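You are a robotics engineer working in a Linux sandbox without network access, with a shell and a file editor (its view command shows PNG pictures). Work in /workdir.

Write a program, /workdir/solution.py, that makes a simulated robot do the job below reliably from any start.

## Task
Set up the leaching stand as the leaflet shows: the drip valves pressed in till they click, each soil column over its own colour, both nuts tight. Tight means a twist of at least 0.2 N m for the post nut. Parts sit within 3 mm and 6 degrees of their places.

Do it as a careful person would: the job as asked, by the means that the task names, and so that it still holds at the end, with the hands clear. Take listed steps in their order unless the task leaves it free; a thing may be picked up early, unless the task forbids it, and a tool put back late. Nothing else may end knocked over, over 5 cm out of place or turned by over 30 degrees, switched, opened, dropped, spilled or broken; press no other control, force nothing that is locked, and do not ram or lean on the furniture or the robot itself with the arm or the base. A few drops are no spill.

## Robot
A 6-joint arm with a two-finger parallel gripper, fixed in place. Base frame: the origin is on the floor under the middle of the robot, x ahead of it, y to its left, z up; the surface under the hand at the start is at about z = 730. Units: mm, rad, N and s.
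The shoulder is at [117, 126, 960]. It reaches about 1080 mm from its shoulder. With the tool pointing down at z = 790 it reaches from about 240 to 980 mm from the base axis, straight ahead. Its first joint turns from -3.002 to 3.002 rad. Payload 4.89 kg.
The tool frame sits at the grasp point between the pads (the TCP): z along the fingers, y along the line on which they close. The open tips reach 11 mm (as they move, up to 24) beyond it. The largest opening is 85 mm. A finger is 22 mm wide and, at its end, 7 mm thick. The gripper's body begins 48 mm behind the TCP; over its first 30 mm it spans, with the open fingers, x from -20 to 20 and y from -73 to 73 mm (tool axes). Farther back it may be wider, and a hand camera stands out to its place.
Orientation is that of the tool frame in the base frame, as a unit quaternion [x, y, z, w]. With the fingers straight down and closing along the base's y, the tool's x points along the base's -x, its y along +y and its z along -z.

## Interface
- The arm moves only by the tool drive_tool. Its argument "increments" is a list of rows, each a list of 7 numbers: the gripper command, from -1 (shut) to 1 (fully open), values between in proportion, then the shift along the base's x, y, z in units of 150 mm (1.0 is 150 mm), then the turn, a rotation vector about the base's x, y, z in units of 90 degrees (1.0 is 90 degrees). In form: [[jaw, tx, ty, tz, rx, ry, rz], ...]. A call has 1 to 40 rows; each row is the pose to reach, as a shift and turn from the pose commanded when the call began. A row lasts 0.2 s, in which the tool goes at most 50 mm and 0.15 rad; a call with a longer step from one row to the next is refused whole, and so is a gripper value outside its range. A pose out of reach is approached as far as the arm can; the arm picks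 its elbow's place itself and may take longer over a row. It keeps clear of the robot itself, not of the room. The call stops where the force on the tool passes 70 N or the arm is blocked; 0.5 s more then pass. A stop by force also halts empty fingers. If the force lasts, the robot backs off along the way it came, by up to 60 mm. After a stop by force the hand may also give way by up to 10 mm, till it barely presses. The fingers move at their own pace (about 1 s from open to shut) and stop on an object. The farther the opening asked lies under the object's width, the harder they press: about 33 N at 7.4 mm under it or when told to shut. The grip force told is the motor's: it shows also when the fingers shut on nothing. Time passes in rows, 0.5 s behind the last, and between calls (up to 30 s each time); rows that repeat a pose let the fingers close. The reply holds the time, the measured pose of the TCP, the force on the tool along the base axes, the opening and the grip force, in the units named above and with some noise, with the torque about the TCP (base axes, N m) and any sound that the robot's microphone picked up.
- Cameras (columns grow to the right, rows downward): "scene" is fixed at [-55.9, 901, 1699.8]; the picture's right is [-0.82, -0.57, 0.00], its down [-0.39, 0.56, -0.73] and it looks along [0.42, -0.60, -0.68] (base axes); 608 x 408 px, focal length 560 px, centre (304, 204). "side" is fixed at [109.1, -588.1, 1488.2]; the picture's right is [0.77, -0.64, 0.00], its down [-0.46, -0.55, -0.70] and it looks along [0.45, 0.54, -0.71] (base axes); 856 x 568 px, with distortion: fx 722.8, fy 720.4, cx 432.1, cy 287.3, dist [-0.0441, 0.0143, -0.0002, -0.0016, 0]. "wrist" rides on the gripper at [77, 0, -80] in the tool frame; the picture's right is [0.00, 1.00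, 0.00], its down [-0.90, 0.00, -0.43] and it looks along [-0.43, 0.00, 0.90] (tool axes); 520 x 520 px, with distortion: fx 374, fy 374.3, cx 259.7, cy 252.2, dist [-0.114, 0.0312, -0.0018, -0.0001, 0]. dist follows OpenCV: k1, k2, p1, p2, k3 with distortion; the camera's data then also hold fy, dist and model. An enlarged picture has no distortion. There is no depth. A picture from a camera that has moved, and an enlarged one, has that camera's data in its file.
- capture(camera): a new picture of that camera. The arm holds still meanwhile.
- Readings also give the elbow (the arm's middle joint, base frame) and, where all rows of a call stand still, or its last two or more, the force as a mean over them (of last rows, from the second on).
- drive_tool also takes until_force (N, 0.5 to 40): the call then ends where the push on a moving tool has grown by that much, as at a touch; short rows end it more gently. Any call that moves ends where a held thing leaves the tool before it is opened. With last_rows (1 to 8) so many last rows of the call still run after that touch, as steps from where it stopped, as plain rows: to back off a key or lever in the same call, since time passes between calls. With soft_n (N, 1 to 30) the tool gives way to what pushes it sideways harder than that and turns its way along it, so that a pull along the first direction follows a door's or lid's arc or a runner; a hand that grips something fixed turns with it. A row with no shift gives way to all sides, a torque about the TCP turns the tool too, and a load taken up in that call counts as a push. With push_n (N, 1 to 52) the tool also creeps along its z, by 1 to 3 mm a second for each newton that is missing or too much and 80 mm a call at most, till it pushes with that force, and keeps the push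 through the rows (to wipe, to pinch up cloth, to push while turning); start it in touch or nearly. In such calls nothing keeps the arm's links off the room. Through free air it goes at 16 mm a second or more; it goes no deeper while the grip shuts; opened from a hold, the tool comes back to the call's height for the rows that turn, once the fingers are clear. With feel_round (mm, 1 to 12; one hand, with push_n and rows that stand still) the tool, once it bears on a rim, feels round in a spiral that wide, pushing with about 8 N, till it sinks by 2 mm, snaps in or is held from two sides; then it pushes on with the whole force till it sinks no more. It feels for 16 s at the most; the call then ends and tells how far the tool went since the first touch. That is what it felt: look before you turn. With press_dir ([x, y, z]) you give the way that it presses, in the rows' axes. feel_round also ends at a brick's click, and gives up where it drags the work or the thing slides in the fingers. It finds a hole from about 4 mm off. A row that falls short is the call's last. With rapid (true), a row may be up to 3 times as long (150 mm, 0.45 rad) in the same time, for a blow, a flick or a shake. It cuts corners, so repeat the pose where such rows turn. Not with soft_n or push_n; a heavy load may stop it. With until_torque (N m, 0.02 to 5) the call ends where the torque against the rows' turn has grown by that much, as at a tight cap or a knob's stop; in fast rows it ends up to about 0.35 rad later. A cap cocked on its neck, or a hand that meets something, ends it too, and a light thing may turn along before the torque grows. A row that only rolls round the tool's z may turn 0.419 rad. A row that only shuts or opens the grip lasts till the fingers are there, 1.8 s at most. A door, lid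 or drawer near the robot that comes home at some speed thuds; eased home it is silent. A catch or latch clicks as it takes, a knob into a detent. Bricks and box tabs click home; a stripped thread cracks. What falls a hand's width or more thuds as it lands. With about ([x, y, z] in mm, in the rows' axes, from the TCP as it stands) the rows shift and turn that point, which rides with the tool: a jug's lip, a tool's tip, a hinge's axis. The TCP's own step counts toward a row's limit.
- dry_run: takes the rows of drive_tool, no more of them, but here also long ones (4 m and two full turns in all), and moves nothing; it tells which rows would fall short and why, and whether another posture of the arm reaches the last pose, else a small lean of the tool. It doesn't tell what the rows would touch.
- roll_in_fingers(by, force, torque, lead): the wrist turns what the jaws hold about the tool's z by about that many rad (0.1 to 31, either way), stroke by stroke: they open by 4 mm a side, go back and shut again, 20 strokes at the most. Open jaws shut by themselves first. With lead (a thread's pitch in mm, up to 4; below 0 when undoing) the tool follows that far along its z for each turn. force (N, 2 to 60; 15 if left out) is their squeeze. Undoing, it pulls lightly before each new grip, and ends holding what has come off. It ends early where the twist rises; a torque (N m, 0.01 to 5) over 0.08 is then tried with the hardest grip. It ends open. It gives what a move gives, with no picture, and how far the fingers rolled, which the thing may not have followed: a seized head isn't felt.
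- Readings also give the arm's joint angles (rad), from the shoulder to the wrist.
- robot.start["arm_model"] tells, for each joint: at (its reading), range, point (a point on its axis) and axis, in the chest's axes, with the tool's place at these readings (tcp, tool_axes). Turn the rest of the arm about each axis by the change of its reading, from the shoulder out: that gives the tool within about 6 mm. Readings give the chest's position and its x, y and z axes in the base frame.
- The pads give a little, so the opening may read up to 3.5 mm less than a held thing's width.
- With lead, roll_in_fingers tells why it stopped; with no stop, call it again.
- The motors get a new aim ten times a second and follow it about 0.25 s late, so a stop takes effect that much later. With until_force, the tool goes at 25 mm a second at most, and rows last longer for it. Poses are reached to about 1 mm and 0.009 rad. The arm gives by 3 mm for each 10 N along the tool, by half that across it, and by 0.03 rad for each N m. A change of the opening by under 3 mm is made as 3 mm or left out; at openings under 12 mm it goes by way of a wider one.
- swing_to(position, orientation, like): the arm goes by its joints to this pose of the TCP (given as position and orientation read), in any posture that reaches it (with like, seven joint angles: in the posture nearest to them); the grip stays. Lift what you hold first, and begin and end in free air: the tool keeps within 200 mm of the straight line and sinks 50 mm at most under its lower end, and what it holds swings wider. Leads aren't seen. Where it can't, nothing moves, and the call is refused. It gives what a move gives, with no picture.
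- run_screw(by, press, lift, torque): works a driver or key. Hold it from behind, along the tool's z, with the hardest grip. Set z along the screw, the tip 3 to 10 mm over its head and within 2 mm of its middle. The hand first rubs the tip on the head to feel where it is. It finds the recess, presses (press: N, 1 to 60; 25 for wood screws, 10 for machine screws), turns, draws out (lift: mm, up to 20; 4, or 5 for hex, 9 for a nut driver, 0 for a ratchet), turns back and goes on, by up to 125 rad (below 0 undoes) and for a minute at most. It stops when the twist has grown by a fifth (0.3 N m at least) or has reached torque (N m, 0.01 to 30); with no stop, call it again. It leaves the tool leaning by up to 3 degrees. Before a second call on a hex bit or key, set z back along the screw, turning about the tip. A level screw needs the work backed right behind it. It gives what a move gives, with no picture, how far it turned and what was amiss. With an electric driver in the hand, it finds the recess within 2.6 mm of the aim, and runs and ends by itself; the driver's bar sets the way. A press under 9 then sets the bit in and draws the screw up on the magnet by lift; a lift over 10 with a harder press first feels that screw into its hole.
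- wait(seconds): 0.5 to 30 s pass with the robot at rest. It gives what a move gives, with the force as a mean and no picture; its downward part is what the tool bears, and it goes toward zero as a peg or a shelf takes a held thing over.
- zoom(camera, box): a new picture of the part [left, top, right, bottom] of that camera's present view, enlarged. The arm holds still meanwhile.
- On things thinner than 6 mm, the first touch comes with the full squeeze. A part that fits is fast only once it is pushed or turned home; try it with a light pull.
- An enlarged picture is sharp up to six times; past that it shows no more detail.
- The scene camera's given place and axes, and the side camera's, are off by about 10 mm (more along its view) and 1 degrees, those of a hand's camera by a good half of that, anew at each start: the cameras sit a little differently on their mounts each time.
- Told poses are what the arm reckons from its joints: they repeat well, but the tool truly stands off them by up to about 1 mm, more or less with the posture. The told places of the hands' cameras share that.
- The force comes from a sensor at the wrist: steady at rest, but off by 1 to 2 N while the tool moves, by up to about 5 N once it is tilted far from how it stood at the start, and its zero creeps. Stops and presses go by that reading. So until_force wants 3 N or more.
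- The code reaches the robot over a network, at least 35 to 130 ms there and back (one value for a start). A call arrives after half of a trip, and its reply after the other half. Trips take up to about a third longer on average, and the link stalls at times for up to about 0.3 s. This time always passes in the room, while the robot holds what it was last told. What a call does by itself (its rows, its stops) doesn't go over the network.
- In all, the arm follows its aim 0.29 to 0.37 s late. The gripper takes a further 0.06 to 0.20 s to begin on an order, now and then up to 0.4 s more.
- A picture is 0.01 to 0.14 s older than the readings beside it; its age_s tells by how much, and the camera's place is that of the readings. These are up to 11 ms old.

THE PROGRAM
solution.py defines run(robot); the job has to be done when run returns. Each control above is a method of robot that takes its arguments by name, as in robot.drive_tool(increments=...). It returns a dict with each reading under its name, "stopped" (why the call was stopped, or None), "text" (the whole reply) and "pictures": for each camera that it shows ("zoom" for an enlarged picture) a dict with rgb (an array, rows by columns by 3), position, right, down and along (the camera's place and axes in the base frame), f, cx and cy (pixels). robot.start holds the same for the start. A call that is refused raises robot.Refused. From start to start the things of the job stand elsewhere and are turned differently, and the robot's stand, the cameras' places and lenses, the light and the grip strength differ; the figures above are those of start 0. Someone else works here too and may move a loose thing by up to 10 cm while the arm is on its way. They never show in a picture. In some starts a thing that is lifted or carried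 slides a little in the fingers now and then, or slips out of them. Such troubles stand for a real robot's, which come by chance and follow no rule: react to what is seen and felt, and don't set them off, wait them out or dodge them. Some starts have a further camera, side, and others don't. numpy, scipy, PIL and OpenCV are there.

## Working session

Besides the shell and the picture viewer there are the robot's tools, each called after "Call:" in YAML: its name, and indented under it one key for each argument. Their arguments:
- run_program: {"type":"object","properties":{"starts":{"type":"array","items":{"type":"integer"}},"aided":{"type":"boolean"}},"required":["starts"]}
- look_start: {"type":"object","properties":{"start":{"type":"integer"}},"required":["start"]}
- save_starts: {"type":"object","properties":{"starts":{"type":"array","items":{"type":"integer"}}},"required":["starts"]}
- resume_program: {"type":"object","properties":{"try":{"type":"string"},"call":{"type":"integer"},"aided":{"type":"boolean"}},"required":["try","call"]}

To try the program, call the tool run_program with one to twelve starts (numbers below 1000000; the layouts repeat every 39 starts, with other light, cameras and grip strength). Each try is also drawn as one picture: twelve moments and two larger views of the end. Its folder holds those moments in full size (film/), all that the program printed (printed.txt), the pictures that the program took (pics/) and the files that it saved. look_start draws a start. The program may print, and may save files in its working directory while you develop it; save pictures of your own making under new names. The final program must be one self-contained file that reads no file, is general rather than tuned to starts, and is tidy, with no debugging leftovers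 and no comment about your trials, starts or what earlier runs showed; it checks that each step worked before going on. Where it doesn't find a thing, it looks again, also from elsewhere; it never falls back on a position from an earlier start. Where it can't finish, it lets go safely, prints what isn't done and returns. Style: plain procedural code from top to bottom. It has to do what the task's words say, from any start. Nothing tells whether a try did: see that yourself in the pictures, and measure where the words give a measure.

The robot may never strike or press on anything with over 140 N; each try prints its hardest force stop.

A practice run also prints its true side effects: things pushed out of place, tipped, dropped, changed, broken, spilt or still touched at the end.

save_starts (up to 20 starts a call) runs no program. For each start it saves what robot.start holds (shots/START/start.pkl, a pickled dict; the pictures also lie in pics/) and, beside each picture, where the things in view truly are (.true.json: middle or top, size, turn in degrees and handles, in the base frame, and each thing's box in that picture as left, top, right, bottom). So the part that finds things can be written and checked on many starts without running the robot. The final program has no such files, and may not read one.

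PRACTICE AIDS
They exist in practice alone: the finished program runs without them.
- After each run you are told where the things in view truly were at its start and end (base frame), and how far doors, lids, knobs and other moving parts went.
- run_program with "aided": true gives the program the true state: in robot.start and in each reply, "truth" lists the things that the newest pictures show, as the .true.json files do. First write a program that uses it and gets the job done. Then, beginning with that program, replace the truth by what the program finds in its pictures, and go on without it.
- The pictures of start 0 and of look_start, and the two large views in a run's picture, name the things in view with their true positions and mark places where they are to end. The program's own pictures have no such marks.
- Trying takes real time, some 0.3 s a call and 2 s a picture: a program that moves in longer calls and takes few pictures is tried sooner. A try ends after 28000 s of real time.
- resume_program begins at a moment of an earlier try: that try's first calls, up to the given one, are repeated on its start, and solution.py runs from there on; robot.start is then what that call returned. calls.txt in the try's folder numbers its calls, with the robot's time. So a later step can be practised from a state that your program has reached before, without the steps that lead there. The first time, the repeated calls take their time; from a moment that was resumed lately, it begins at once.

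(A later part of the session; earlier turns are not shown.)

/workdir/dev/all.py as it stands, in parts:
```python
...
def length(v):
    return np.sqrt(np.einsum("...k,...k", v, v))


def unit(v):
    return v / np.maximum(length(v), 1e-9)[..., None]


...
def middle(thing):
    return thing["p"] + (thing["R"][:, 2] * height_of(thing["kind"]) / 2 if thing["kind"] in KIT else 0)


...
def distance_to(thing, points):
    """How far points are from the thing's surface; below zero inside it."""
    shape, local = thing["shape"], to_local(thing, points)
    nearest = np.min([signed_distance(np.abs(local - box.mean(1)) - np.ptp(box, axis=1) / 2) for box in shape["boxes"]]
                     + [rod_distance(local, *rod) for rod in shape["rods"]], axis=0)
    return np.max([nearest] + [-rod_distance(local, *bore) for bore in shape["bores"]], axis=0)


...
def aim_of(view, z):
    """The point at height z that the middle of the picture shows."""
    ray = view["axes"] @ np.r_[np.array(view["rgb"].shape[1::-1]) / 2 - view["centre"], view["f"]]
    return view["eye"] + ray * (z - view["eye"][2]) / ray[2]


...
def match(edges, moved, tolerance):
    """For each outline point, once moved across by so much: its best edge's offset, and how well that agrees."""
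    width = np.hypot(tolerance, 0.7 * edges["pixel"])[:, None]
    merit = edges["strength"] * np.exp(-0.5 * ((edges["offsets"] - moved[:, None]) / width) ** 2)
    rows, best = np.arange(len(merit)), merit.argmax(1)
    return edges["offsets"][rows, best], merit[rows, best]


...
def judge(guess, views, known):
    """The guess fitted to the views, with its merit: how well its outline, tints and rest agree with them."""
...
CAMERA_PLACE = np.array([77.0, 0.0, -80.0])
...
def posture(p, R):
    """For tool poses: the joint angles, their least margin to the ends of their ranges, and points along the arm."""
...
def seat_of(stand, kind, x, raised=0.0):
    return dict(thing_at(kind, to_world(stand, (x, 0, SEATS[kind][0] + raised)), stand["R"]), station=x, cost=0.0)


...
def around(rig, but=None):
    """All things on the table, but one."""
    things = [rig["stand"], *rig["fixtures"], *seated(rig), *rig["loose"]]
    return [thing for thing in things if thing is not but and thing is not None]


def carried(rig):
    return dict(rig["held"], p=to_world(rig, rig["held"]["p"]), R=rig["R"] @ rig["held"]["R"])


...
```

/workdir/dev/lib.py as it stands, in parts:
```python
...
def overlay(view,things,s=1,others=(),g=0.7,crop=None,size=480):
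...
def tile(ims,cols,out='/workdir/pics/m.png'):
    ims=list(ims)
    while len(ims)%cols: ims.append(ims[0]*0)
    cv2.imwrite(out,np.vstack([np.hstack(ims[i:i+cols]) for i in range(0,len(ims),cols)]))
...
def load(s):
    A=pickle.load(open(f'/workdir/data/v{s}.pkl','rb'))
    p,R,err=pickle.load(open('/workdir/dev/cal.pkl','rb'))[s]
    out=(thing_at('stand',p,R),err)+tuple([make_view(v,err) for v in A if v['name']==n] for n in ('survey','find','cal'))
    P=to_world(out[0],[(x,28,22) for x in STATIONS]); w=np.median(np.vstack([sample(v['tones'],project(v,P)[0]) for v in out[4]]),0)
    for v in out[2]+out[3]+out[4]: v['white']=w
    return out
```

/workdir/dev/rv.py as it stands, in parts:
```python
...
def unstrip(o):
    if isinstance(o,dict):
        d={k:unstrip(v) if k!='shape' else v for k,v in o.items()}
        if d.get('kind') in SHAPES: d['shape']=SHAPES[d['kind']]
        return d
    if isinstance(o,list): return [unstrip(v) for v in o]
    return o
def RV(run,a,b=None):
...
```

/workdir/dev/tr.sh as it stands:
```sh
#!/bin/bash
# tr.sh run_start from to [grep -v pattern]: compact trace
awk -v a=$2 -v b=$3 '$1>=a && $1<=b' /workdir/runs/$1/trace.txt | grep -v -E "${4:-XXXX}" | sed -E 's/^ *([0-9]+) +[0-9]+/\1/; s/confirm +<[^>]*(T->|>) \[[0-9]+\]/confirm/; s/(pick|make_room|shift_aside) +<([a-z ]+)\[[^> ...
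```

```bash
cd /workdir; sed -i 's/ | grep -v -E/ | grep -v -E "w [0-9.]+ stops so far: [0-9]+, the hardest at [0-9]+ N$" | sed -E "s\/stops so far: [0-9]+, the hardest at [0-9]+ N\/\/" | grep -v -E/' dev/tr.sh; dev/tr.sh 017_start0 127 127 | grep -E "vial"; dev/tr.sh 017_start0 612 790 'fit stand|fit_one|-> True|check_seat|insert|new' | cut -c1-190;  dev/tr.sh 017_start0 900 995 'fit stand|fit_one|-> True|insert' | cut -c1-250
```

```text
612 confirm -> <valve [646.5 -277.2 748.2] ax[-91 42 -1] m0.60 s0.60>
612 make_room valve 
612 shift_aside valve 
612 shift_aside -> False
612 push {c0.9 p[682.2 -307.7 763.6] tilt0 o41}
617 lower [682.2 -307.7 763.6] 6 -> .1
627 confirm -> None
627 search_near [665.6 -285.9 748.5]
640 confirm -> <cup [671.1 -392.7 746.9] ax[9 -100 1] m0.64 s0.64 T[-.1 -.3 .1]>
640 confirm -> <column [526. -316.9 779.1] ax[-1 0 100] m0.60 s0.60 T[0 -.1 -.1]>
640 confirm -> <cup [694.5 -199.7 757.3] ax[-1 0 100] m0.56 s0.56 T[-.5 -.3 .7]>
640 confirm -> <column [704.8 -154.3 770.9] ax[-1 -1 100] m0.55 s0.55 T[-.8 -.7 1.1]>
640 missing {} cpu 0
646 confirm -> <valve [630.9 -270.3 748.2] ax[-42 91 0] m0.64 s0.64>
646 make_room valve 
646 shift_aside valve 
646 shift_aside -> False
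646 push {c-.3 p[659.4 -253.9 763.7] tilt0 o41}
652 lower [659.4 -253.9 763.7] 6 -> .7
663 confirm -> None
663 search_near [639.7 -289.4 748.1]
676 confirm -> <column [618.2 -143.7 779.1] ax[-1 -1 100] m0.58 s0.58 T[-1.2 -.3 -.1]>
676 confirm -> <cup [671.1 -392.9 747.] ax[9 -100 1] m0.64 s0.64 T[-.1 -.1 0]>
676 confirm -> <column [526. -317. 778.4] ax[0 0 100] m0.60 s0.60 T[0 0 .6]>
676 confirm -> <cup [694.4 -199.9 757.3] ax[0 0 100] m0.55 s0.55 T[-.4 -.1 .7]>
676 confirm -> <column [704.8 -154.5 771.2] ax[-1 -1 100] m0.53 s0.53 T[-.8 -.5 .8]>
676 missing {} cpu 0
683 confirm -> <valve [613.5 -263. 747.6] ax[22 98 0] m0.62 s0.62>
683 make_room valve 
683 shift_aside valve 
683 pick valve {c3.7 p[613.1 -264.9 764.8] tilt0 o27}
686 fit valve d [0 .2 0] rot [0 0 -.1] s0.57
687 lower [613.1 -264.9 764.8] 7 -> .3
689 put_down [36]
693 load d [-1.6 0 3.3] rot -1.8 s0.57 T-
695 lower [581.6 323. 766.8] 5 -> .8
705 confirm -> <valve [578.5 321.7 747.9] ax[-87 -49 -1] m0.61 s0.61>
705 pick valve {c1.3 p[568.6 316.1 767.1] tilt30 o38}
712 fit valve d [.3 0 0] rot [0 0 0] s0.61
713 lower [568.6 316.1 767.1] 7 -> .6
719 load d [-.2 0 1.5] rot 1.3 s0.63 T-
724 . [558.9 60.2 844.9] F [1.6 1.9 -.7] w 19.2 | stop
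726 lower [558.5 59.8 838.4] 10 -> 2.3
728 press_valve 27.5
736 press_valve -> False
742 fit valve d [-1.9 1.9 1.] rot [0 -1.3 0] s0.14
742 survey 
902 fit guide bar d [.5 .3 .2] rot [0 -.1 -.3] s0.71
908 confirm -> <nut [447.8 -139.2 746.1] ax[5 1 100] m0.66 s0.66>
908 pick nut {c0.2 p[448.7 -139. 765.6] tilt2 o44}
915 fit nut d [0 0 0] rot [0 0 -.1] s0.60
916 lower [448.7 -139. 765.6] 7 -> .2
923 load d [-1.5 0 1.9] rot 3.0 s0.64 
928 . [417.8 1.9 911.] F [.3 1.9 .5] w 26.9 | stop
930 lower [418.3 1.1 907.5] 10 -> .9
932 tighten_nut -130.0
938 lower [417.9 3.6 908.5] 6 -> -.4
939 . [418.1 3.2 905.3] F [.2 1.6 -.3] w 40.5 | fingers rolled: 19.199 | strokes: 7
940 . [417.9 3.5 904.8] F [.1 1.8 -.1] w 40.5 | fingers rolled: 15.708 | strokes: 6
941 . [417.6 3.5 905.3] F [.1 1.8 -.4] w 39.3 | fingers rolled: .332 | strokes: 2 | stopped: the twist at the wrist rose to the torque asked for
942 check_seat nut -130.0
949 fit nut d [-.1 .1 .3] rot [0 2.7 0] s0.70
956 confirm -> <nut [397.9 -319.6 746.] ax[7 -2 100] m0.67 s0.67>
956 pick nut {c0.2 p[399.2 -320 765.4] tilt4 o44}
962 fit nut d [-.2 0 0] rot [0 0 .1] s0.65
963 lower [399.2 -320 765.4] 7 -> .4
969 load d [-1.2 0 2.1] rot -4.5 s0.58 
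971 . [644.8 130.2 913.1] F [.2 2. -.1] w 26.4 | stop
973 . [644.8 130.2 913.1] F [.2 2. .2] w 26.4 | stop
973 lower [644.5 130.7 908.] 10 -> 5.1
974 . [643.2 133.3 908.6] F [-.2 2.4 7.5] w 26.4 the tool went since the first touch: [-1.8, 3.1, -4.3] | | stopped in row 3: it sank and bears again, or is held from two sides; the commanded pose is now the measured one
975 lower [643.2 133.3 908.] 10 -> .6
977 tighten_nut 130.0
982 lower [644.8 130 908.5] 6 -> -.4
983 . [644.2 130.1 906.9] F [.3 2.5 -.3] w 40.8 | fingers rolled: 18.85 | strokes: 7
984 . [644.3 130.6 905.5] F [.2 2. -.1] w 40.8 | fingers rolled: 15.708 | strokes: 6
985 . [644.4 130.7 906.] F [.1 2.1 -.2] w 40.5 | fingers rolled: .803 | strokes: 2 | stopped: the twist at the wrist rose to the torque asked for
986 tighten_nut -> False
986 check_seat nut 130.0
993 fit nut d [-.3 .1 .5] rot [-.1 2.1 0] s0.64
993 survey 
```

View /workdir/pics/m.png

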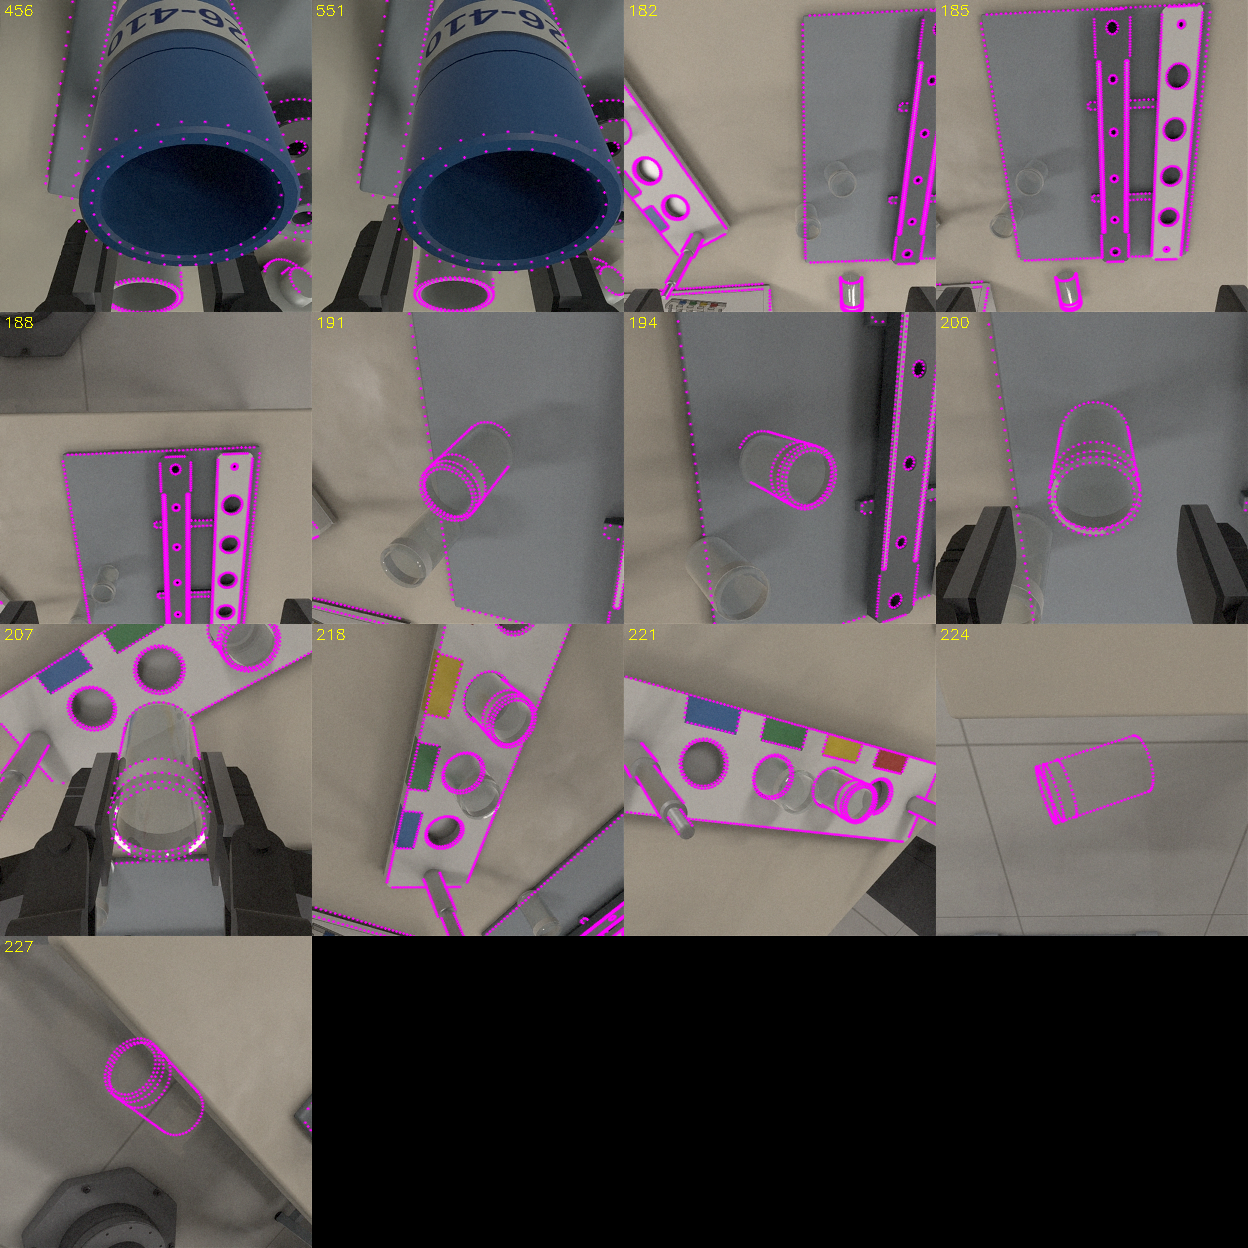

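```bash
cd /workdir; dev/tr.sh 017_start1 420 470 'fit stand|fit_one|-> True|check_seat' | cut -c1-230; grep -h heard runs/017*/trace.txt | cut -c1-100 | sed -E 's/ +/ /g' | awk '{print $1,$6,$(NF-4),$(NF-3),$(NF-2),$(NF-1),$NF}' | tr '\n' ';'; cat > dev/t15.py <<'E'
from rv import *
import re,collections
R=collections.defaultdict(list)
for f in sorted(glob.glob('/workdir/runs/%s*/trace.txt'%sys.argv[1])):
    run=f.split('/')[-2]; per=[]
    for l in open(f):
        m=re.match(r' *(\d+) .*load d \[(.*?)\] rot (\S+)',l)
        if m:
            d=np.array(m[2].split(),float); r=unstrip(pickle.load(open(f'/workdir/runs/{run}/v%04d.pkl'%int(m[1]),'rb')))['rig']
            ray=unit(middle(r['held'])-CAMERA_PLACE); e=(d@ray,d@np.cross(Y,ray),float(m[3])); R[r['held']['kind']].append(e); per.append(e)
    print(run,np.median(per,0),np.std(per,0))
for k,v in R.items(): print(k,len(v),np.median(v,0),np.std(v,0))
E
python dev/t15.py 017; cat > dev/t16.py <<'E'
from rv import *
ims=[]
for run,a,b in (('017_start0',903,908),('017_start0',950,956)):
    V=RV(run,a,b); r=V[0]['rig']; t=min(r['loose'],key=lambda t:length(middle(t)-aim_of(V[0],745))); f=judge(t,V,around(r,t))
    ims+=[overlay(v,[f],crop=(middle(f),20),size=330,g=.5) for v in V]
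for n in (923,969):
    v=RV('017_start0',n)[0]; f=carried(v['rig']); ims.append(overlay(v,[f],crop=(middle(f),20),size=330,g=.5))
for v in RV('017_start0',943,949):
    f=seat_of(v['rig']['stand'],'nut',-130); ims.append(overlay(v,[f],crop=(middle(f),20),size=330,g=.5))
tile(ims,4)
E
python dev/t16.py
```

```text
424 . [606.7 55.8 842.6] F [3.3 0 2.3] w 19.7 stop
426 . [606.8 55.6 842.2] F [2.8 .3 3.1] w 19.7 stop
428 . [607.2 55. 841.6] F [3.2 .6 2.6] w 19.7 stop
430 . [607.1 55.2 841.3] F [2.6 .5 3.2] w 19.7 stop
430 lower [606.3 55.9 833.8] 10 -> 7.5
431 . [607. 55.6 850.1] F [2.8 .2 7.1] w 19.1 the tool went since the first touch: [.2, .1, 8.7] | the forearm leant on something, up to 77 N | hardest press of base, trunk or arm so far: 75 N | stops so far: 1 | stopped in row 3:
432 . [607.3 55.6 852.] F [2.3 .8 1.7] w 19.1 the forearm leant on something, up to 73 N | hardest press of base, trunk or arm so far: 75 N | stops so far: 2 | stopped in row 5: the arm was blocked (forearm on something outside); 
433 . [607.4 55.5 851.8] F [2.2 .9 1.9] w 19.1 hardest press of base, trunk or arm so far: 75 N | stops so far: 2
434 . [607.4 56.2 853.2] F [1.9 .8 1.3] w 19.1 the forearm leant on something, up to 73 N | hardest press of base, trunk or arm so far: 75 N | stops so far: 3 | stopped in row 6: the arm was blocked (forearm on something outside);
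434 lower [607. 55.6 833.8] 10 -> 19.4
434 insert -> False
435 . [607.3 56.1 938.8] F [2.1 1.1 2.1] w 19.1 hardest press of base, trunk or arm so far: 75 N | stops so far: 3
436 . [493.8 105.3 998.3] F [1.1 .4 .7] w 19.1 hardest press of base, trunk or arm so far: 75 N | stops so far: 3
437 . [495.5 105.1 997.9] F [.9 1. .5] w 19.1 hardest press of base, trunk or arm so far: 75 N | stops so far: 3
439 . [463.7 -195.3 955.1] F [.9 -.7 -.7] w 19.1 hardest press of base, trunk or arm so far: 75 N | stops so far: 3
440 . [463.5 -195.3 954.2] F [1. -.9 -.5] w 19.1 hardest press of base, trunk or arm so far: 75 N | stops so far: 3
442 . [463.4 -195.2 1014.5] F [.8 -1. -1.2] w 19.1 hardest press of base, trunk or arm so far: 75 N | stops so far: 3
443 . [605.9 56.3 929.7] F [2.2 .2 2.] w 19.1 hardest press of base, trunk or arm so far: 75 N | stops so far: 3
444 . [606.3 55.8 929.7] F [2.3 .7 2.] w 19.1 hardest press of base, trunk or arm so far: 75 N | stops so far: 3
445 load d [1.4 0 2.1] rot -.2 s0.62 T-
445 insert {c2.9 p[605.2 57.1 837.8] tilt75 o34}
446 . [605.2 57.3 851.5] F [2.1 1.1 2.7] w 19.1 hardest press of base, trunk or arm so far: 75 N | stops so far: 3
447 . [605.2 57.2 852.6] F [2. 1. 2.2] w 19.1 hardest press of base, trunk or arm so far: 75 N | stops so far: 3
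448 . [605.2 57.2 852.6] F [2.1 .7 2.5] w 19.1 hardest press of base, trunk or arm so far: 75 N | stops so far: 3
449 . [605.3 57.1 851.7] F [2. 1. 2.5] w 19.1 hardest press of base, trunk or arm so far: 75 N | stops so far: 3
450 . [605.5 56.9 845.] F [2.2 .8 2.1] w 19.1 hardest press of base, trunk or arm so far: 75 N | stops so far: 3 | stop
451 . [605.4 56.9 845.1] F [2.1 .8 2.1] w 19.1 hardest press of base, trunk or arm so far: 75 N | stops so far: 3
452 . [605.7 56.5 844.5] F [3.3 0 2.9] w 19.1 hardest press of base, trunk or arm so far: 75 N | stops so far: 3 | stop
453 . [605.5 56.5 844.5] F [2.9 .4 2.9] w 19.1 hardest press of base, trunk or arm so far: 75 N | stops so far: 3
454 . [605.5 56.4 844.3] F [3. .4 2.7] w 19.1 hardest press of base, trunk or arm so far: 75 N | stops so far: 3 | stop
454 lower [605.2 57.1 835.8] 10 -> 8.5
455 . [606.4 56.3 836.1] F [3.4 -.3 7.5] w 19.1 the tool went since the first touch: [1.0, -.1, -8.2] | the forearm leant on something, up to 76 N | hardest press of base, trunk or arm so far: 75 N | stops so far: 4 | stopped in r
456 . [606.4 56.3 836.1] F [.6 -.8 5.] w 19.1 hardest press of base, trunk or arm so far: 75 N | stops so far: 4
456 lower [606.4 56.3 835.8] 10 -> .3
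457 . [607.4 56.9 835.8] F [1.9 .7 2.8] w 33.9 the forearm leant on something, up to 18 N | hardest press of base, trunk or arm so far: 75 N | stops so far: 4
458 . [606.8 56.6 929.4] F [1.8 .5 2.] w 33.9 the forearm leant on something, up to 14 N | hardest press of base, trunk or arm so far: 75 N | stops so far: 4
458 press_valve -82.5
459 . [606.8 56.5 948.7] F [2.1 .9 2.] w .0 hardest press of base, trunk or arm so far: 75 N | stops so far: 4
460 . [622.8 39. 899.2] F [.5 -.4 -.3] w .0 hardest press of base, trunk or arm so far: 75 N | stops so far: 4
461 . [621.9 40.2 884.5] F [.2 -.2 0] w .0 hardest press of base, trunk or arm so far: 75 N | stops so far: 4
462 . [622.6 39.4 883.5] F [.2 .1 .2] w .0 hardest press of base, trunk or arm so far: 75 N | stops so far: 4
463 . [622.9 39. 870.1] F [-.2 -.3 0] w .0 hardest press of base, trunk or arm so far: 75 N | stops so far: 4 | stop
464 . [622.4 39.7 870.1] F [.1 -.7 2.5] w .0 hardest press of base, trunk or arm so far: 75 N | stops so far: 4
465 . [622.7 39.4 870] F [0 -.9 7.3] w .0 hardest press of base, trunk or arm so far: 75 N | stops so far: 4
466 . [623.5 38.9 869.3] F [.1 -.9 11.5] w .0 hardest press of base, trunk or arm so far: 75 N | stops so far: 4
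467 . [623.4 38.7 868.8] F [.8 -.7 15.] w .0 hardest press of base, trunk or arm so far: 75 N | stops so far: 4
468 . [623.4 38.6 868.3] F [.3 -.7 17.8] w .0 hardest press of base, trunk or arm so far: 75 N | stops so far: 4
469 . [623.5 38.6 867.9] F [0 -.2 21.3] w .0 hardest press of base, trunk or arm so far: 75 N | stops so far: 4
470 . [623.4 38.6 864.1] F [.1 -.2 16.1] w .0 heard: snap | hardest press of base, trunk or arm so far: 75 N | stops so far: 4
502 863.9] 19.8] w 0.0 heard: snap;550 864. stops so far: 1, the;597 863.9] stops so far: 2, the;864 863.8] stops so far: 2, the;391 864.3] 18.5] w 0.0 heard: snap;470 864.1] | hardest press of bas;515 863.9] | hardest press of bas;313 863.7] 10.9] w 0.0 heard: snap;425 863.7] 12.6] w 0.0 heard: snap;471 863.6] 16.4] w 0.0 heard: snap;537 864.1] 15.2] w 0.0 heard: snap;602 864.5] 9.2] w 0.0 heard: snap;017_start0 [ 1.32  0.33 -0.1 ] [1.17 0.37 2.22]
017_start1 [ 1.64  0.21 -0.2 ] [1.33 0.71 1.14]
017_start16 [1.09 0.15 0.3 ] [0.71 0.28 0.98]
017_start8 [ 0.82 -0.19  0.55] [0.95 0.67 0.99]
vial 20 [0.66 0.15 0.3 ] [0.82 0.51 1.09]
valve bar 5 [ 1.72  0.16 -0.3 ] [0.26 0.62 0.05]
valve 19 [ 1.32 -0.06  0.  ] [1.43 0.78 1.89]
guide bar 2 [0.01 0.39 0.  ] [0.32 0.   0.1 ]
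nut 4 [2.24 0.13 1.2 ] [0.99 0.3  2.86]
column 6 [ 1.16 -0.37 -0.15] [0.82 0.65 0.79]
cup 4 [1.23 0.23 1.4 ] [0.79 0.48 0.84]
```

View /workdir/pics/m.png

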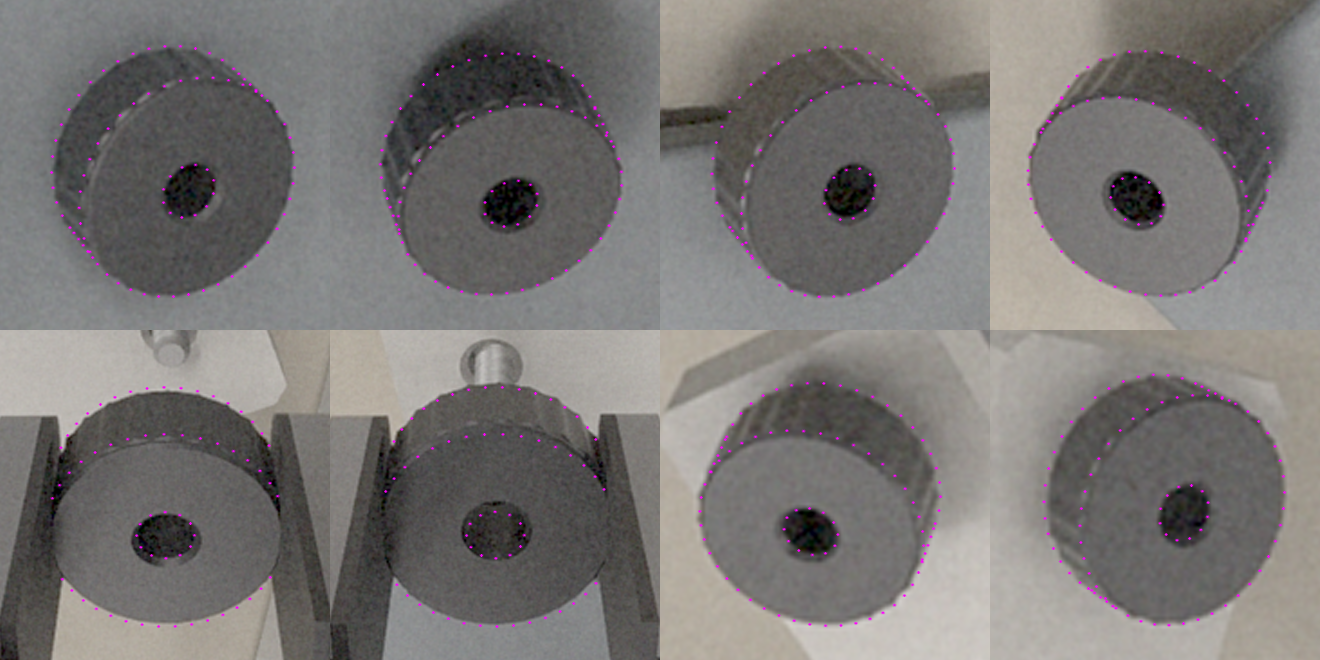

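```bash
cd /workdir/dev; python - <<'E'
from rv import *
r=RV('017_start1',445)[0]['rig']; p=np.array([607,55.6,841.]); R=r['R']
j,m,a=posture(p,R); print(R,j,m,a)
for t in around(r): print(t['kind'],middle(t),distance_to(t,a[0]).round()) if distance_to(t,a[0]).min()<150 else 0
A=pickle.load(open('../shots/1/start.pkl','rb')); print(A['arm_model'],A['elbow'])
E
ls ../runs/017_start1/film; sed -n 430,433p ../runs/017_start1/calls.txt | cut -c1-600
```

```text
[[-0.17  0.72  0.68]
 [ 0.18  0.7  -0.69]
 [-0.97  0.   -0.25]] [[0.22 0.97 2.1  4.19 2.54 0.38]] [0.26] [[[ 415.51   79.84 1006.23]
  [ 422.71   81.45  908.51]
  [ 429.92   83.07  810.78]
  [ 415.24  148.44  810.78]
  [ 407.9   181.13  810.78]
  [ 400.56  213.81  810.78]
  [ 421.86  218.6   855.77]
  [ 432.51  220.99  878.26]
  [ 443.16  223.38  900.75]]]
stand [562.99 -17.88 730.02] [228. 194. 138. 192. 219. 247. 251. 256. 258.]
rail mat [533.33 294.09 730.  ] [284. 194. 116.  77.  73.  73. 118. 140. 163.]
valve bar [562.99 -17.88 808.02] [247. 178. 147. 204. 233. 261. 254. 253. 254.]
{'at': [-0.71716, -0.15289, 0.0, 1.88653, 1.73486, 1.57219, -0.71873], 'range': [[-2.96706, 2.96706], [-1.65806, 1.95477], [0.0, 0.0], [0.03491, 2.86234], [-1.15192, 4.76475], [-2.96706, 2.96706], [-3.05433, 3.05433]], 'point': [[60.0, 0.0, 0.0], [150.7, 104.0, 0.0], [150.7, 104.0, 0.0], [15.8, 47.8, 420.0], [307.4, -206.4, 356.5], [390.8, -110.7, 356.5], [466.2, -176.6, 256.6]], 'axis': [[0.0, 0.0, 1.0], [0.6572, 0.7537, 0.0], [0.0, 0.0, 0.0], [0.6572, 0.7537, 0.0], [-0.6572, -0.7537, 0.0], [-0.7537, 0.6572, -0.0011], [-0.0001, -0.0018, -1.0]], 'slides': [False, False, False, False, False, False, False], 'tcp': [466.2, -176.8, 114.5], 'tool_axes': [[-1.0, -0.0017, 0.0001], [-0.0017, 1.0, -0.0018], [-0.0001, -0.0018, -1.0]]} [15.9, 47.9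, 1380.0]
00_0s.png
01_39s.png
02_91s.png
03_131s.png
04_246s.png
05_341s.png
06_524s.png
07_725s.png
08_897s.png
09_1049s.png
10_1292s.png
11_1488s.png
430 684.7 s drive_tool
431 688.1 s drive_tool
432 690.5 s drive_tool
433 691.8 s drive_tool
```

```bash
cd /workdir/dev; ./tr.sh 017_start8 0 1100 | grep -E "fit stand|^43 stand" | sed 's/fit stand d//; s/rot \[0 0//' | tr '\n' ';'; python rv.py 017_start8 636-642 700 966 1006-1012 017_start0 719 737-742
```

```text
145  [.6 .3 0]  0] s0.58;178  [-.7 -.4 0]  -.1] s0.66;245  [.5 -.2 0]  0] s0.56;321  [-.6 .6 0]  .1] s0.57;354  [1.3 -1.1 0]  0] s0.46;388  [-.3 0 0]  0] s0.52;435  [-.5 1.1 0]  0] s0.48;479  [0 -.6 0]  0] s0.52;547  [-.1 0 0]  -.1] s0.44;613  [-.3 .9 0]  0] s0.42;642  [1.2 -.2 0]  .3] s0.38;681  [-1.4 -.1 0]  -.8] s0.37;723  [.3 -.3 0]  .9] s0.42;756  [.4 .3 0]  -.4] s0.41;788  [-.1 -.1 0]  .1] s0.44;820  [.8 -.2 0]  .1] s0.42;881  [-.6 -.4 0]  -.1] s0.52;915  [.4 .6 0]  -.1] s0.46;946  [.6 -.6 0]  .1] s0.46;979  [-1.6 1.1 0]  0] s0.41;1012  [.4 .2 0]  .4] s0.41;
```

View /workdir/pics/m.png

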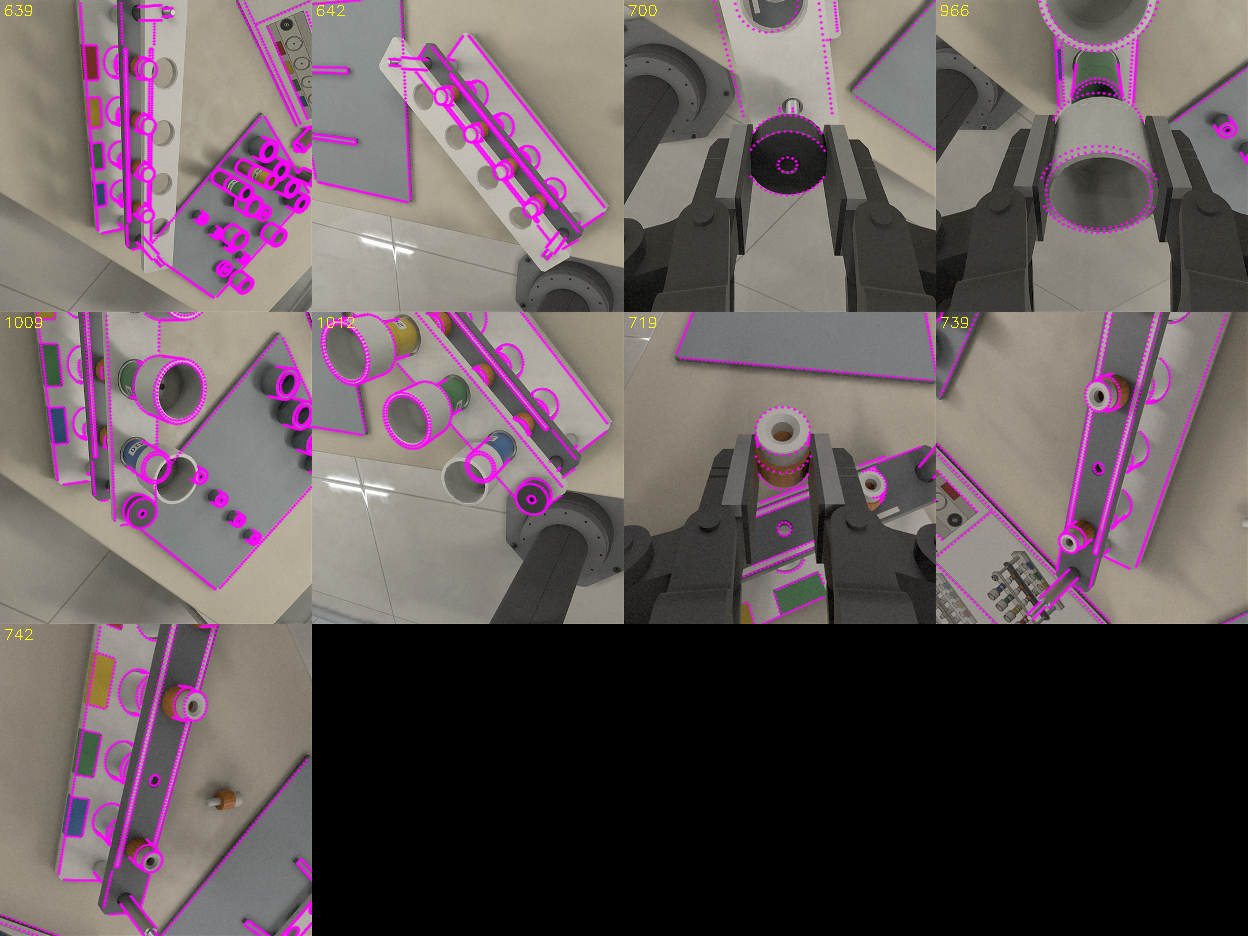

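```bash
cd /workdir && wc -l src/*.py && cat src/a_*.py src/b_*.py
```

```text
   95 src/a_shapes.py
  108 src/b_kit.py
  203 src/c_fit.py
  291 src/d_search.py
  135 src/e_reach.py
  166 src/f_plan.py
  117 src/g_move.py
  153 src/h_look.py
  273 src/i_job.py
 1541 total
"""Sets up the soil leaching stand: vials, valve bar, drip valves, guide bar, nuts, columns, cups.

Everything is found with the wrist camera, by fitting the outlines of known shapes to picture edges.
A thing is a dict with its kind, its place p and its axes R; lengths are in mm, angles in rad.
"""
from functools import lru_cache
from itertools import product

import cv2
import numpy as np
from numpy.lib.stride_tricks import sliding_window_view
from scipy.spatial.transform import Rotation

# ---------------------------------------------------------------- geometry

X, Y, Z = np.eye(3)
DOWN = np.diag([-1.0, 1.0, -1.0])
DEG = np.pi / 180


def spin(vector):
    return cv2.Rodrigues(np.asarray(vector, float))[0]


def spin_of(R):
    return Rotation.from_matrix(R).as_rotvec()


def length(v):
    return np.sqrt(np.einsum("...k,...k", v, v))


def unit(v):
    return v / np.maximum(length(v), 1e-9)[..., None]


def axes_along(axis):
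    """Axes whose z is the given direction and whose y is level."""
    axis = unit(np.asarray(axis, float))
    side = unit(np.cross(Z, axis)) if abs(axis[2]) < 0.99999 else Y
    return np.column_stack([np.cross(side, axis), side, axis])


def tilt_of(R):
    return np.arccos(np.clip(R[2, 2], -1, 1))


def thing_at(kind, p, R=np.eye(3)):
    return {"kind": kind, "shape": SHAPES[kind], "p": np.array(p, float), "R": np.array(R, float)}


def to_world(thing, points):
    return np.asarray(points, float) @ thing["R"].T + thing["p"]


def to_local(thing, points):
    return (np.asarray(points, float) - thing["p"]) @ thing["R"]


# ---------------------------------------------------------------- shapes

def rectangle(x0, x1, y0, y1, z, corner=0.0):
    return [(x0 + corner, y, z, x1 - corner, y, z) for y in (y0, y1)] + \
           [(x, y0 + corner, z, x, y1 - corner, z) for x in (x0, x1)]


def circle(x, y, r, z, step):
    angle = np.linspace(0, 2 * np.pi, max(12, int(2 * np.pi * r / step)), endpoint=False)
    out = np.column_stack([np.cos(angle), np.sin(angle), 0 * angle])
    return out * r + (x, y, z), np.cross(Z, out)


def make_shape(rods=(), boxes=(), bores=(), rings=(), sunk=(), lines=(), tints=(), step=2.5):
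    """Upright rods (x, y, r, z0, z1) and boxes (x0, x1, y0, y1, z0, z1) less their bores, with their visible edges:
    rings (x, y, r, z), rings sunk under a chamfer and lines (from, to), and coloured spots (x, y, z, tint)."""
    edges = [(np.zeros((0, 3)), np.zeros((0, 3)))] + [circle(*ring, min(step, 2.5)) for ring in sunk]
    sunk_count = sum(len(points) for points, _ in edges)
    edges += [circle(*ring, min(step, 2.5)) for ring in rings]
    for a, b in np.reshape(lines, (-1, 2, 3)):
        count = max(2, int(length(b - a) / step))
        edges.append((a + np.outer((np.arange(count) + 0.5) / count, b - a), np.tile(unit(b - a), (count, 1))))
    flanks = [(x, y, z, r, side) for x, y, r, z0, z1 in rods for side in (-1, 1)
              for z in np.linspace(z0 + 1.6, z1 - 1.6, max(2, int((z1 - z0) / min(step, 2.5))))]
    return {"rods": np.reshape(rods, (-1, 5)).astype(float), "boxes": np.reshape(boxes, (-1, 3, 2)).astype(float),
            "points": np.vstack([e[0] for e in edges]), "tangents": np.vstack([e[1] for e in edges]),
            "bores": np.reshape(bores, (-1, 5)), "flanks": np.reshape(flanks, (-1, 5)), "sunk": sunk_count,
            "spots": np.reshape([t[:3] for t in tints], (-1, 3)).astype(float), "tints": [t[3] for t in tints]}


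def turned_shape(steps, rings, tints=()):
    """A round part, standing on its origin, from steps (r, z0, z1), rings (r, z) and tinted rings (r, z, tint)."""
    return make_shape(rods=[(0, 0, *s) for s in steps], rings=[(0, 0, *r) for r in rings], step=2.0,
                      tints=[(*spot, tint) for r, z, tint in tints for spot in circle(0, 0, r, z, 20)[0][::2]])


TABLE = 730.0
MAT = 8.0
COLOURS = ("red", "yellow", "green", "blue")
STATIONS = (-82.5, -27.5, 27.5, 82.5)
POSTS = (-130.0, 130.0)
DECK, VALVE_SHOULDER, GUIDE_SHOULDER, POST_TOP = 22.0, 72.0, 135.0, 155.0
LEAFLET_LEAN = spin(30 * DEG * Y)
LEAFLET_PATCHES = (-48.5, -83.5, -118.5, -153.5)
MAT_TINTS = [(x, y, MAT, "slate") for x in range(-140, 141, 20) for y in (-110, -70, -30)]

SHAPES = {
    "stand": make_shape(
        boxes=[(-145, 145, -40, 40, 0, DECK)],
        rods=[(x, 0, *step) for x in POSTS for step in
              ((8, DECK, VALVE_SHOULDER), (5.5, VALVE_SHOULDER, GUIDE_SHOULDER), (2.9, GUIDE_SHOULDER, POST_TOP))],
        bores=[(x, 0, 15.3, 9, 60) for x in STATIONS],
        rings=[(x, 0, 16.8, DECK) for x in STATIONS],
        sunk=[(x, 0, 15.3, DECK - 1.5) for x in STATIONS],
        lines=rectangle(-145, 145, -40, 40, DECK, 5)
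        + [line for x in STATIONS for line in rectangle(x - 18, x + 18, -40, -24, DECK, 1)[1:]],
        tints=[(x + dx, -32, DECK, colour) for x, colour in zip(STATIONS, COLOURS) for dx in range(-14, 15, 4)]),
    "holder mat": make_shape(
        boxes=[(-149, 149, -120, 120, 0, MAT)],
        rods=[(x, y, r, MAT, top) for y in STATIONS for x, r, top in ((-44, 9.5, 26), (111, 17.6, 38))],
        bores=[(x, y, r, MAT, 70) for y in STATIONS for x, r in ((-44, 4.3), (111, 12.5))],
        rings=[(x, y, r, top) for y in STATIONS
               for x, r, top in ((-44, 9.5, 26), (-44, 4.3, 26), (111, 17.6, 38), (111, 12.5, 38))],
        lines=rectangle(-149, 149, -120, 120, MAT, 5), tints=MAT_TINTS, step=5),
    "rail mat": make_shape(
        boxes=[(-149, 149, -120, 120, 0, MAT)] + [(x - 4, x + 4, -11, 111, MAT, 15) for x in (-56, 56)],
        lines=rectangle(-149, 149, -120, 120, MAT, 5)
        + [line for x in (-56, 56) for line in rectangle(x - 4, x + 4, -11, 111, 15)], tints=MAT_TINTS, step=5),
    "leaflet": make_shape(
        boxes=[(0, 60, -210, 210, 0, 297)],
        lines=[(0, -200, z, 0, 200, z) for z in (0, 8.5, 100, 181.5)] + [(0, y, 9, 0, y, 260) for y in (-209, 0, 209)]
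        + [(0, -9, z, 0, -192, z) for z in (23, 76)],
        tints=[(0, y + dy, 29, colour) for y, colour in zip(LEAFLET_PATCHES, COLOURS) for dy in range(-8, 9, 2)],
        step=5),
    "valve bar": make_shape(
        boxes=[(-145, 145, -18, 18, 0, 12)],
        sunk=[(x, 0, 4.1, 10.9) for x in STATIONS] + [(x, 0, 5.8, 10.8) for x in POSTS],
        lines=rectangle(-100, 100, -16.4, -13, 12) + rectangle(-100, 100, 13, 16.4, 12)
        + [(k * 103, y, 12, k * 139, y, 12) for k in (-1, 1) for y in (-18, 18)]
        + [(x, -12, 12, x, 12, 12) for x in (-145, 145)]),
    "guide bar": make_shape(
        boxes=[(-145, 145, -20, 20, 0, 10)],
        sunk=[(x, 0, 12.3, 8.8) for x in STATIONS] + [(x, 0, 3.3, 8.8) for x in POSTS],
        lines=rectangle(-145, 145, -20, 20, 10, 5)),
    "vial": make_shape(rods=[(0, 0, 15, 0, 55)], sunk=[(0, 0, 15.1, 51)], step=2.0,
                       rings=[(0, 0, 14.9, 1.2), (0, 0, 15.2, 44), (0, 0, 13, 55), (0, 0, 15, 55)]),
    "valve": turned_shape([(4, 0, 16), (10, 16, 32), (8.5, 32, 42)], [(3, 0), (10, 16), (10, 32), (8.5, 42)],
                          [(8.5, 20, "orange"), (6, 27, "orange")]),
    "nut": turned_shape([(8.5, 0, 5), (13.7, 5, 15)], [(13.7, 5), (13.7, 15), (3.3, 15), (8.5, 0), (3.3, 0)],
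                        [(7, 10, "dark"), (11, 10, "dark")]),
    "column": turned_shape([(3, 0, 8), (12, 8, 83)], [(3, 0), (12, 8), (12, 43), (12, 83), (10, 83)],
                           [(8, z, "sleeve") for z in (50, 63, 78)]),
    "cup": turned_shape([(9.5, 0, 10), (18, 10, 40)], [(8, 0), (18, 10), (18, 40), (16, 40)]),
}
KIT = {"column": 4, "valve": 4, "cup": 4, "nut": 2, "vial": 4, "valve bar": 1, "guide bar": 1}


def is_round(thing):
    return not len(thing["shape"]["boxes"])


def height_of(kind):
    shape = SHAPES[kind]
    return max([*shape["rods"][:, 4], *shape["boxes"][:, 2, 1]])


def middle(thing):
    return thing["p"] + (thing["R"][:, 2] * height_of(thing["kind"]) / 2 if thing["kind"] in KIT else 0)


def signed_distance(gaps):
    return length(np.maximum(gaps, 0)) + np.minimum(gaps.max(-1), 0)


def rod_distance(local, x, y, r, z0, z1):
    radial = np.hypot(local[..., 0] - x, local[..., 1] - y) - r
    return signed_distance(np.stack([radial, np.abs(local[..., 2] - (z0 + z1) / 2) - (z1 - z0) / 2], -1))


def distance_to(thing, points):
    """How far points are from the thing's surface; below zero inside it."""
    shape, local = thing["shape"], to_local(thing, points)
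    nearest = np.min([signed_distance(np.abs(local - box.mean(1)) - np.ptp(box, axis=1) / 2) for box in shape["boxes"]]
                     + [rod_distance(local, *rod) for rod in shape["rods"]], axis=0)
    return np.max([nearest] + [-rod_distance(local, *bore) for bore in shape["bores"]], axis=0)


def lattice(box, step):
    return np.array(list(product(*[np.linspace(a, b, int(np.ceil((b - a) / step)) + 1) for a, b in box])))


@lru_cache(None)
def skin(kind):
    """Points all over a part, in its own axes."""
    shape = SHAPES[kind]
    return np.vstack([lattice(box, 12) for box in shape["boxes"]]
                     + [circle(x, y, r, z, 6)[0] for x, y, r, z0, z1 in shape["rods"]
                        for z, in lattice([(z0, z1)], 10)])


def lowest(thing):
    return to_world(thing, skin(thing["kind"]))[:, 2].min()
```

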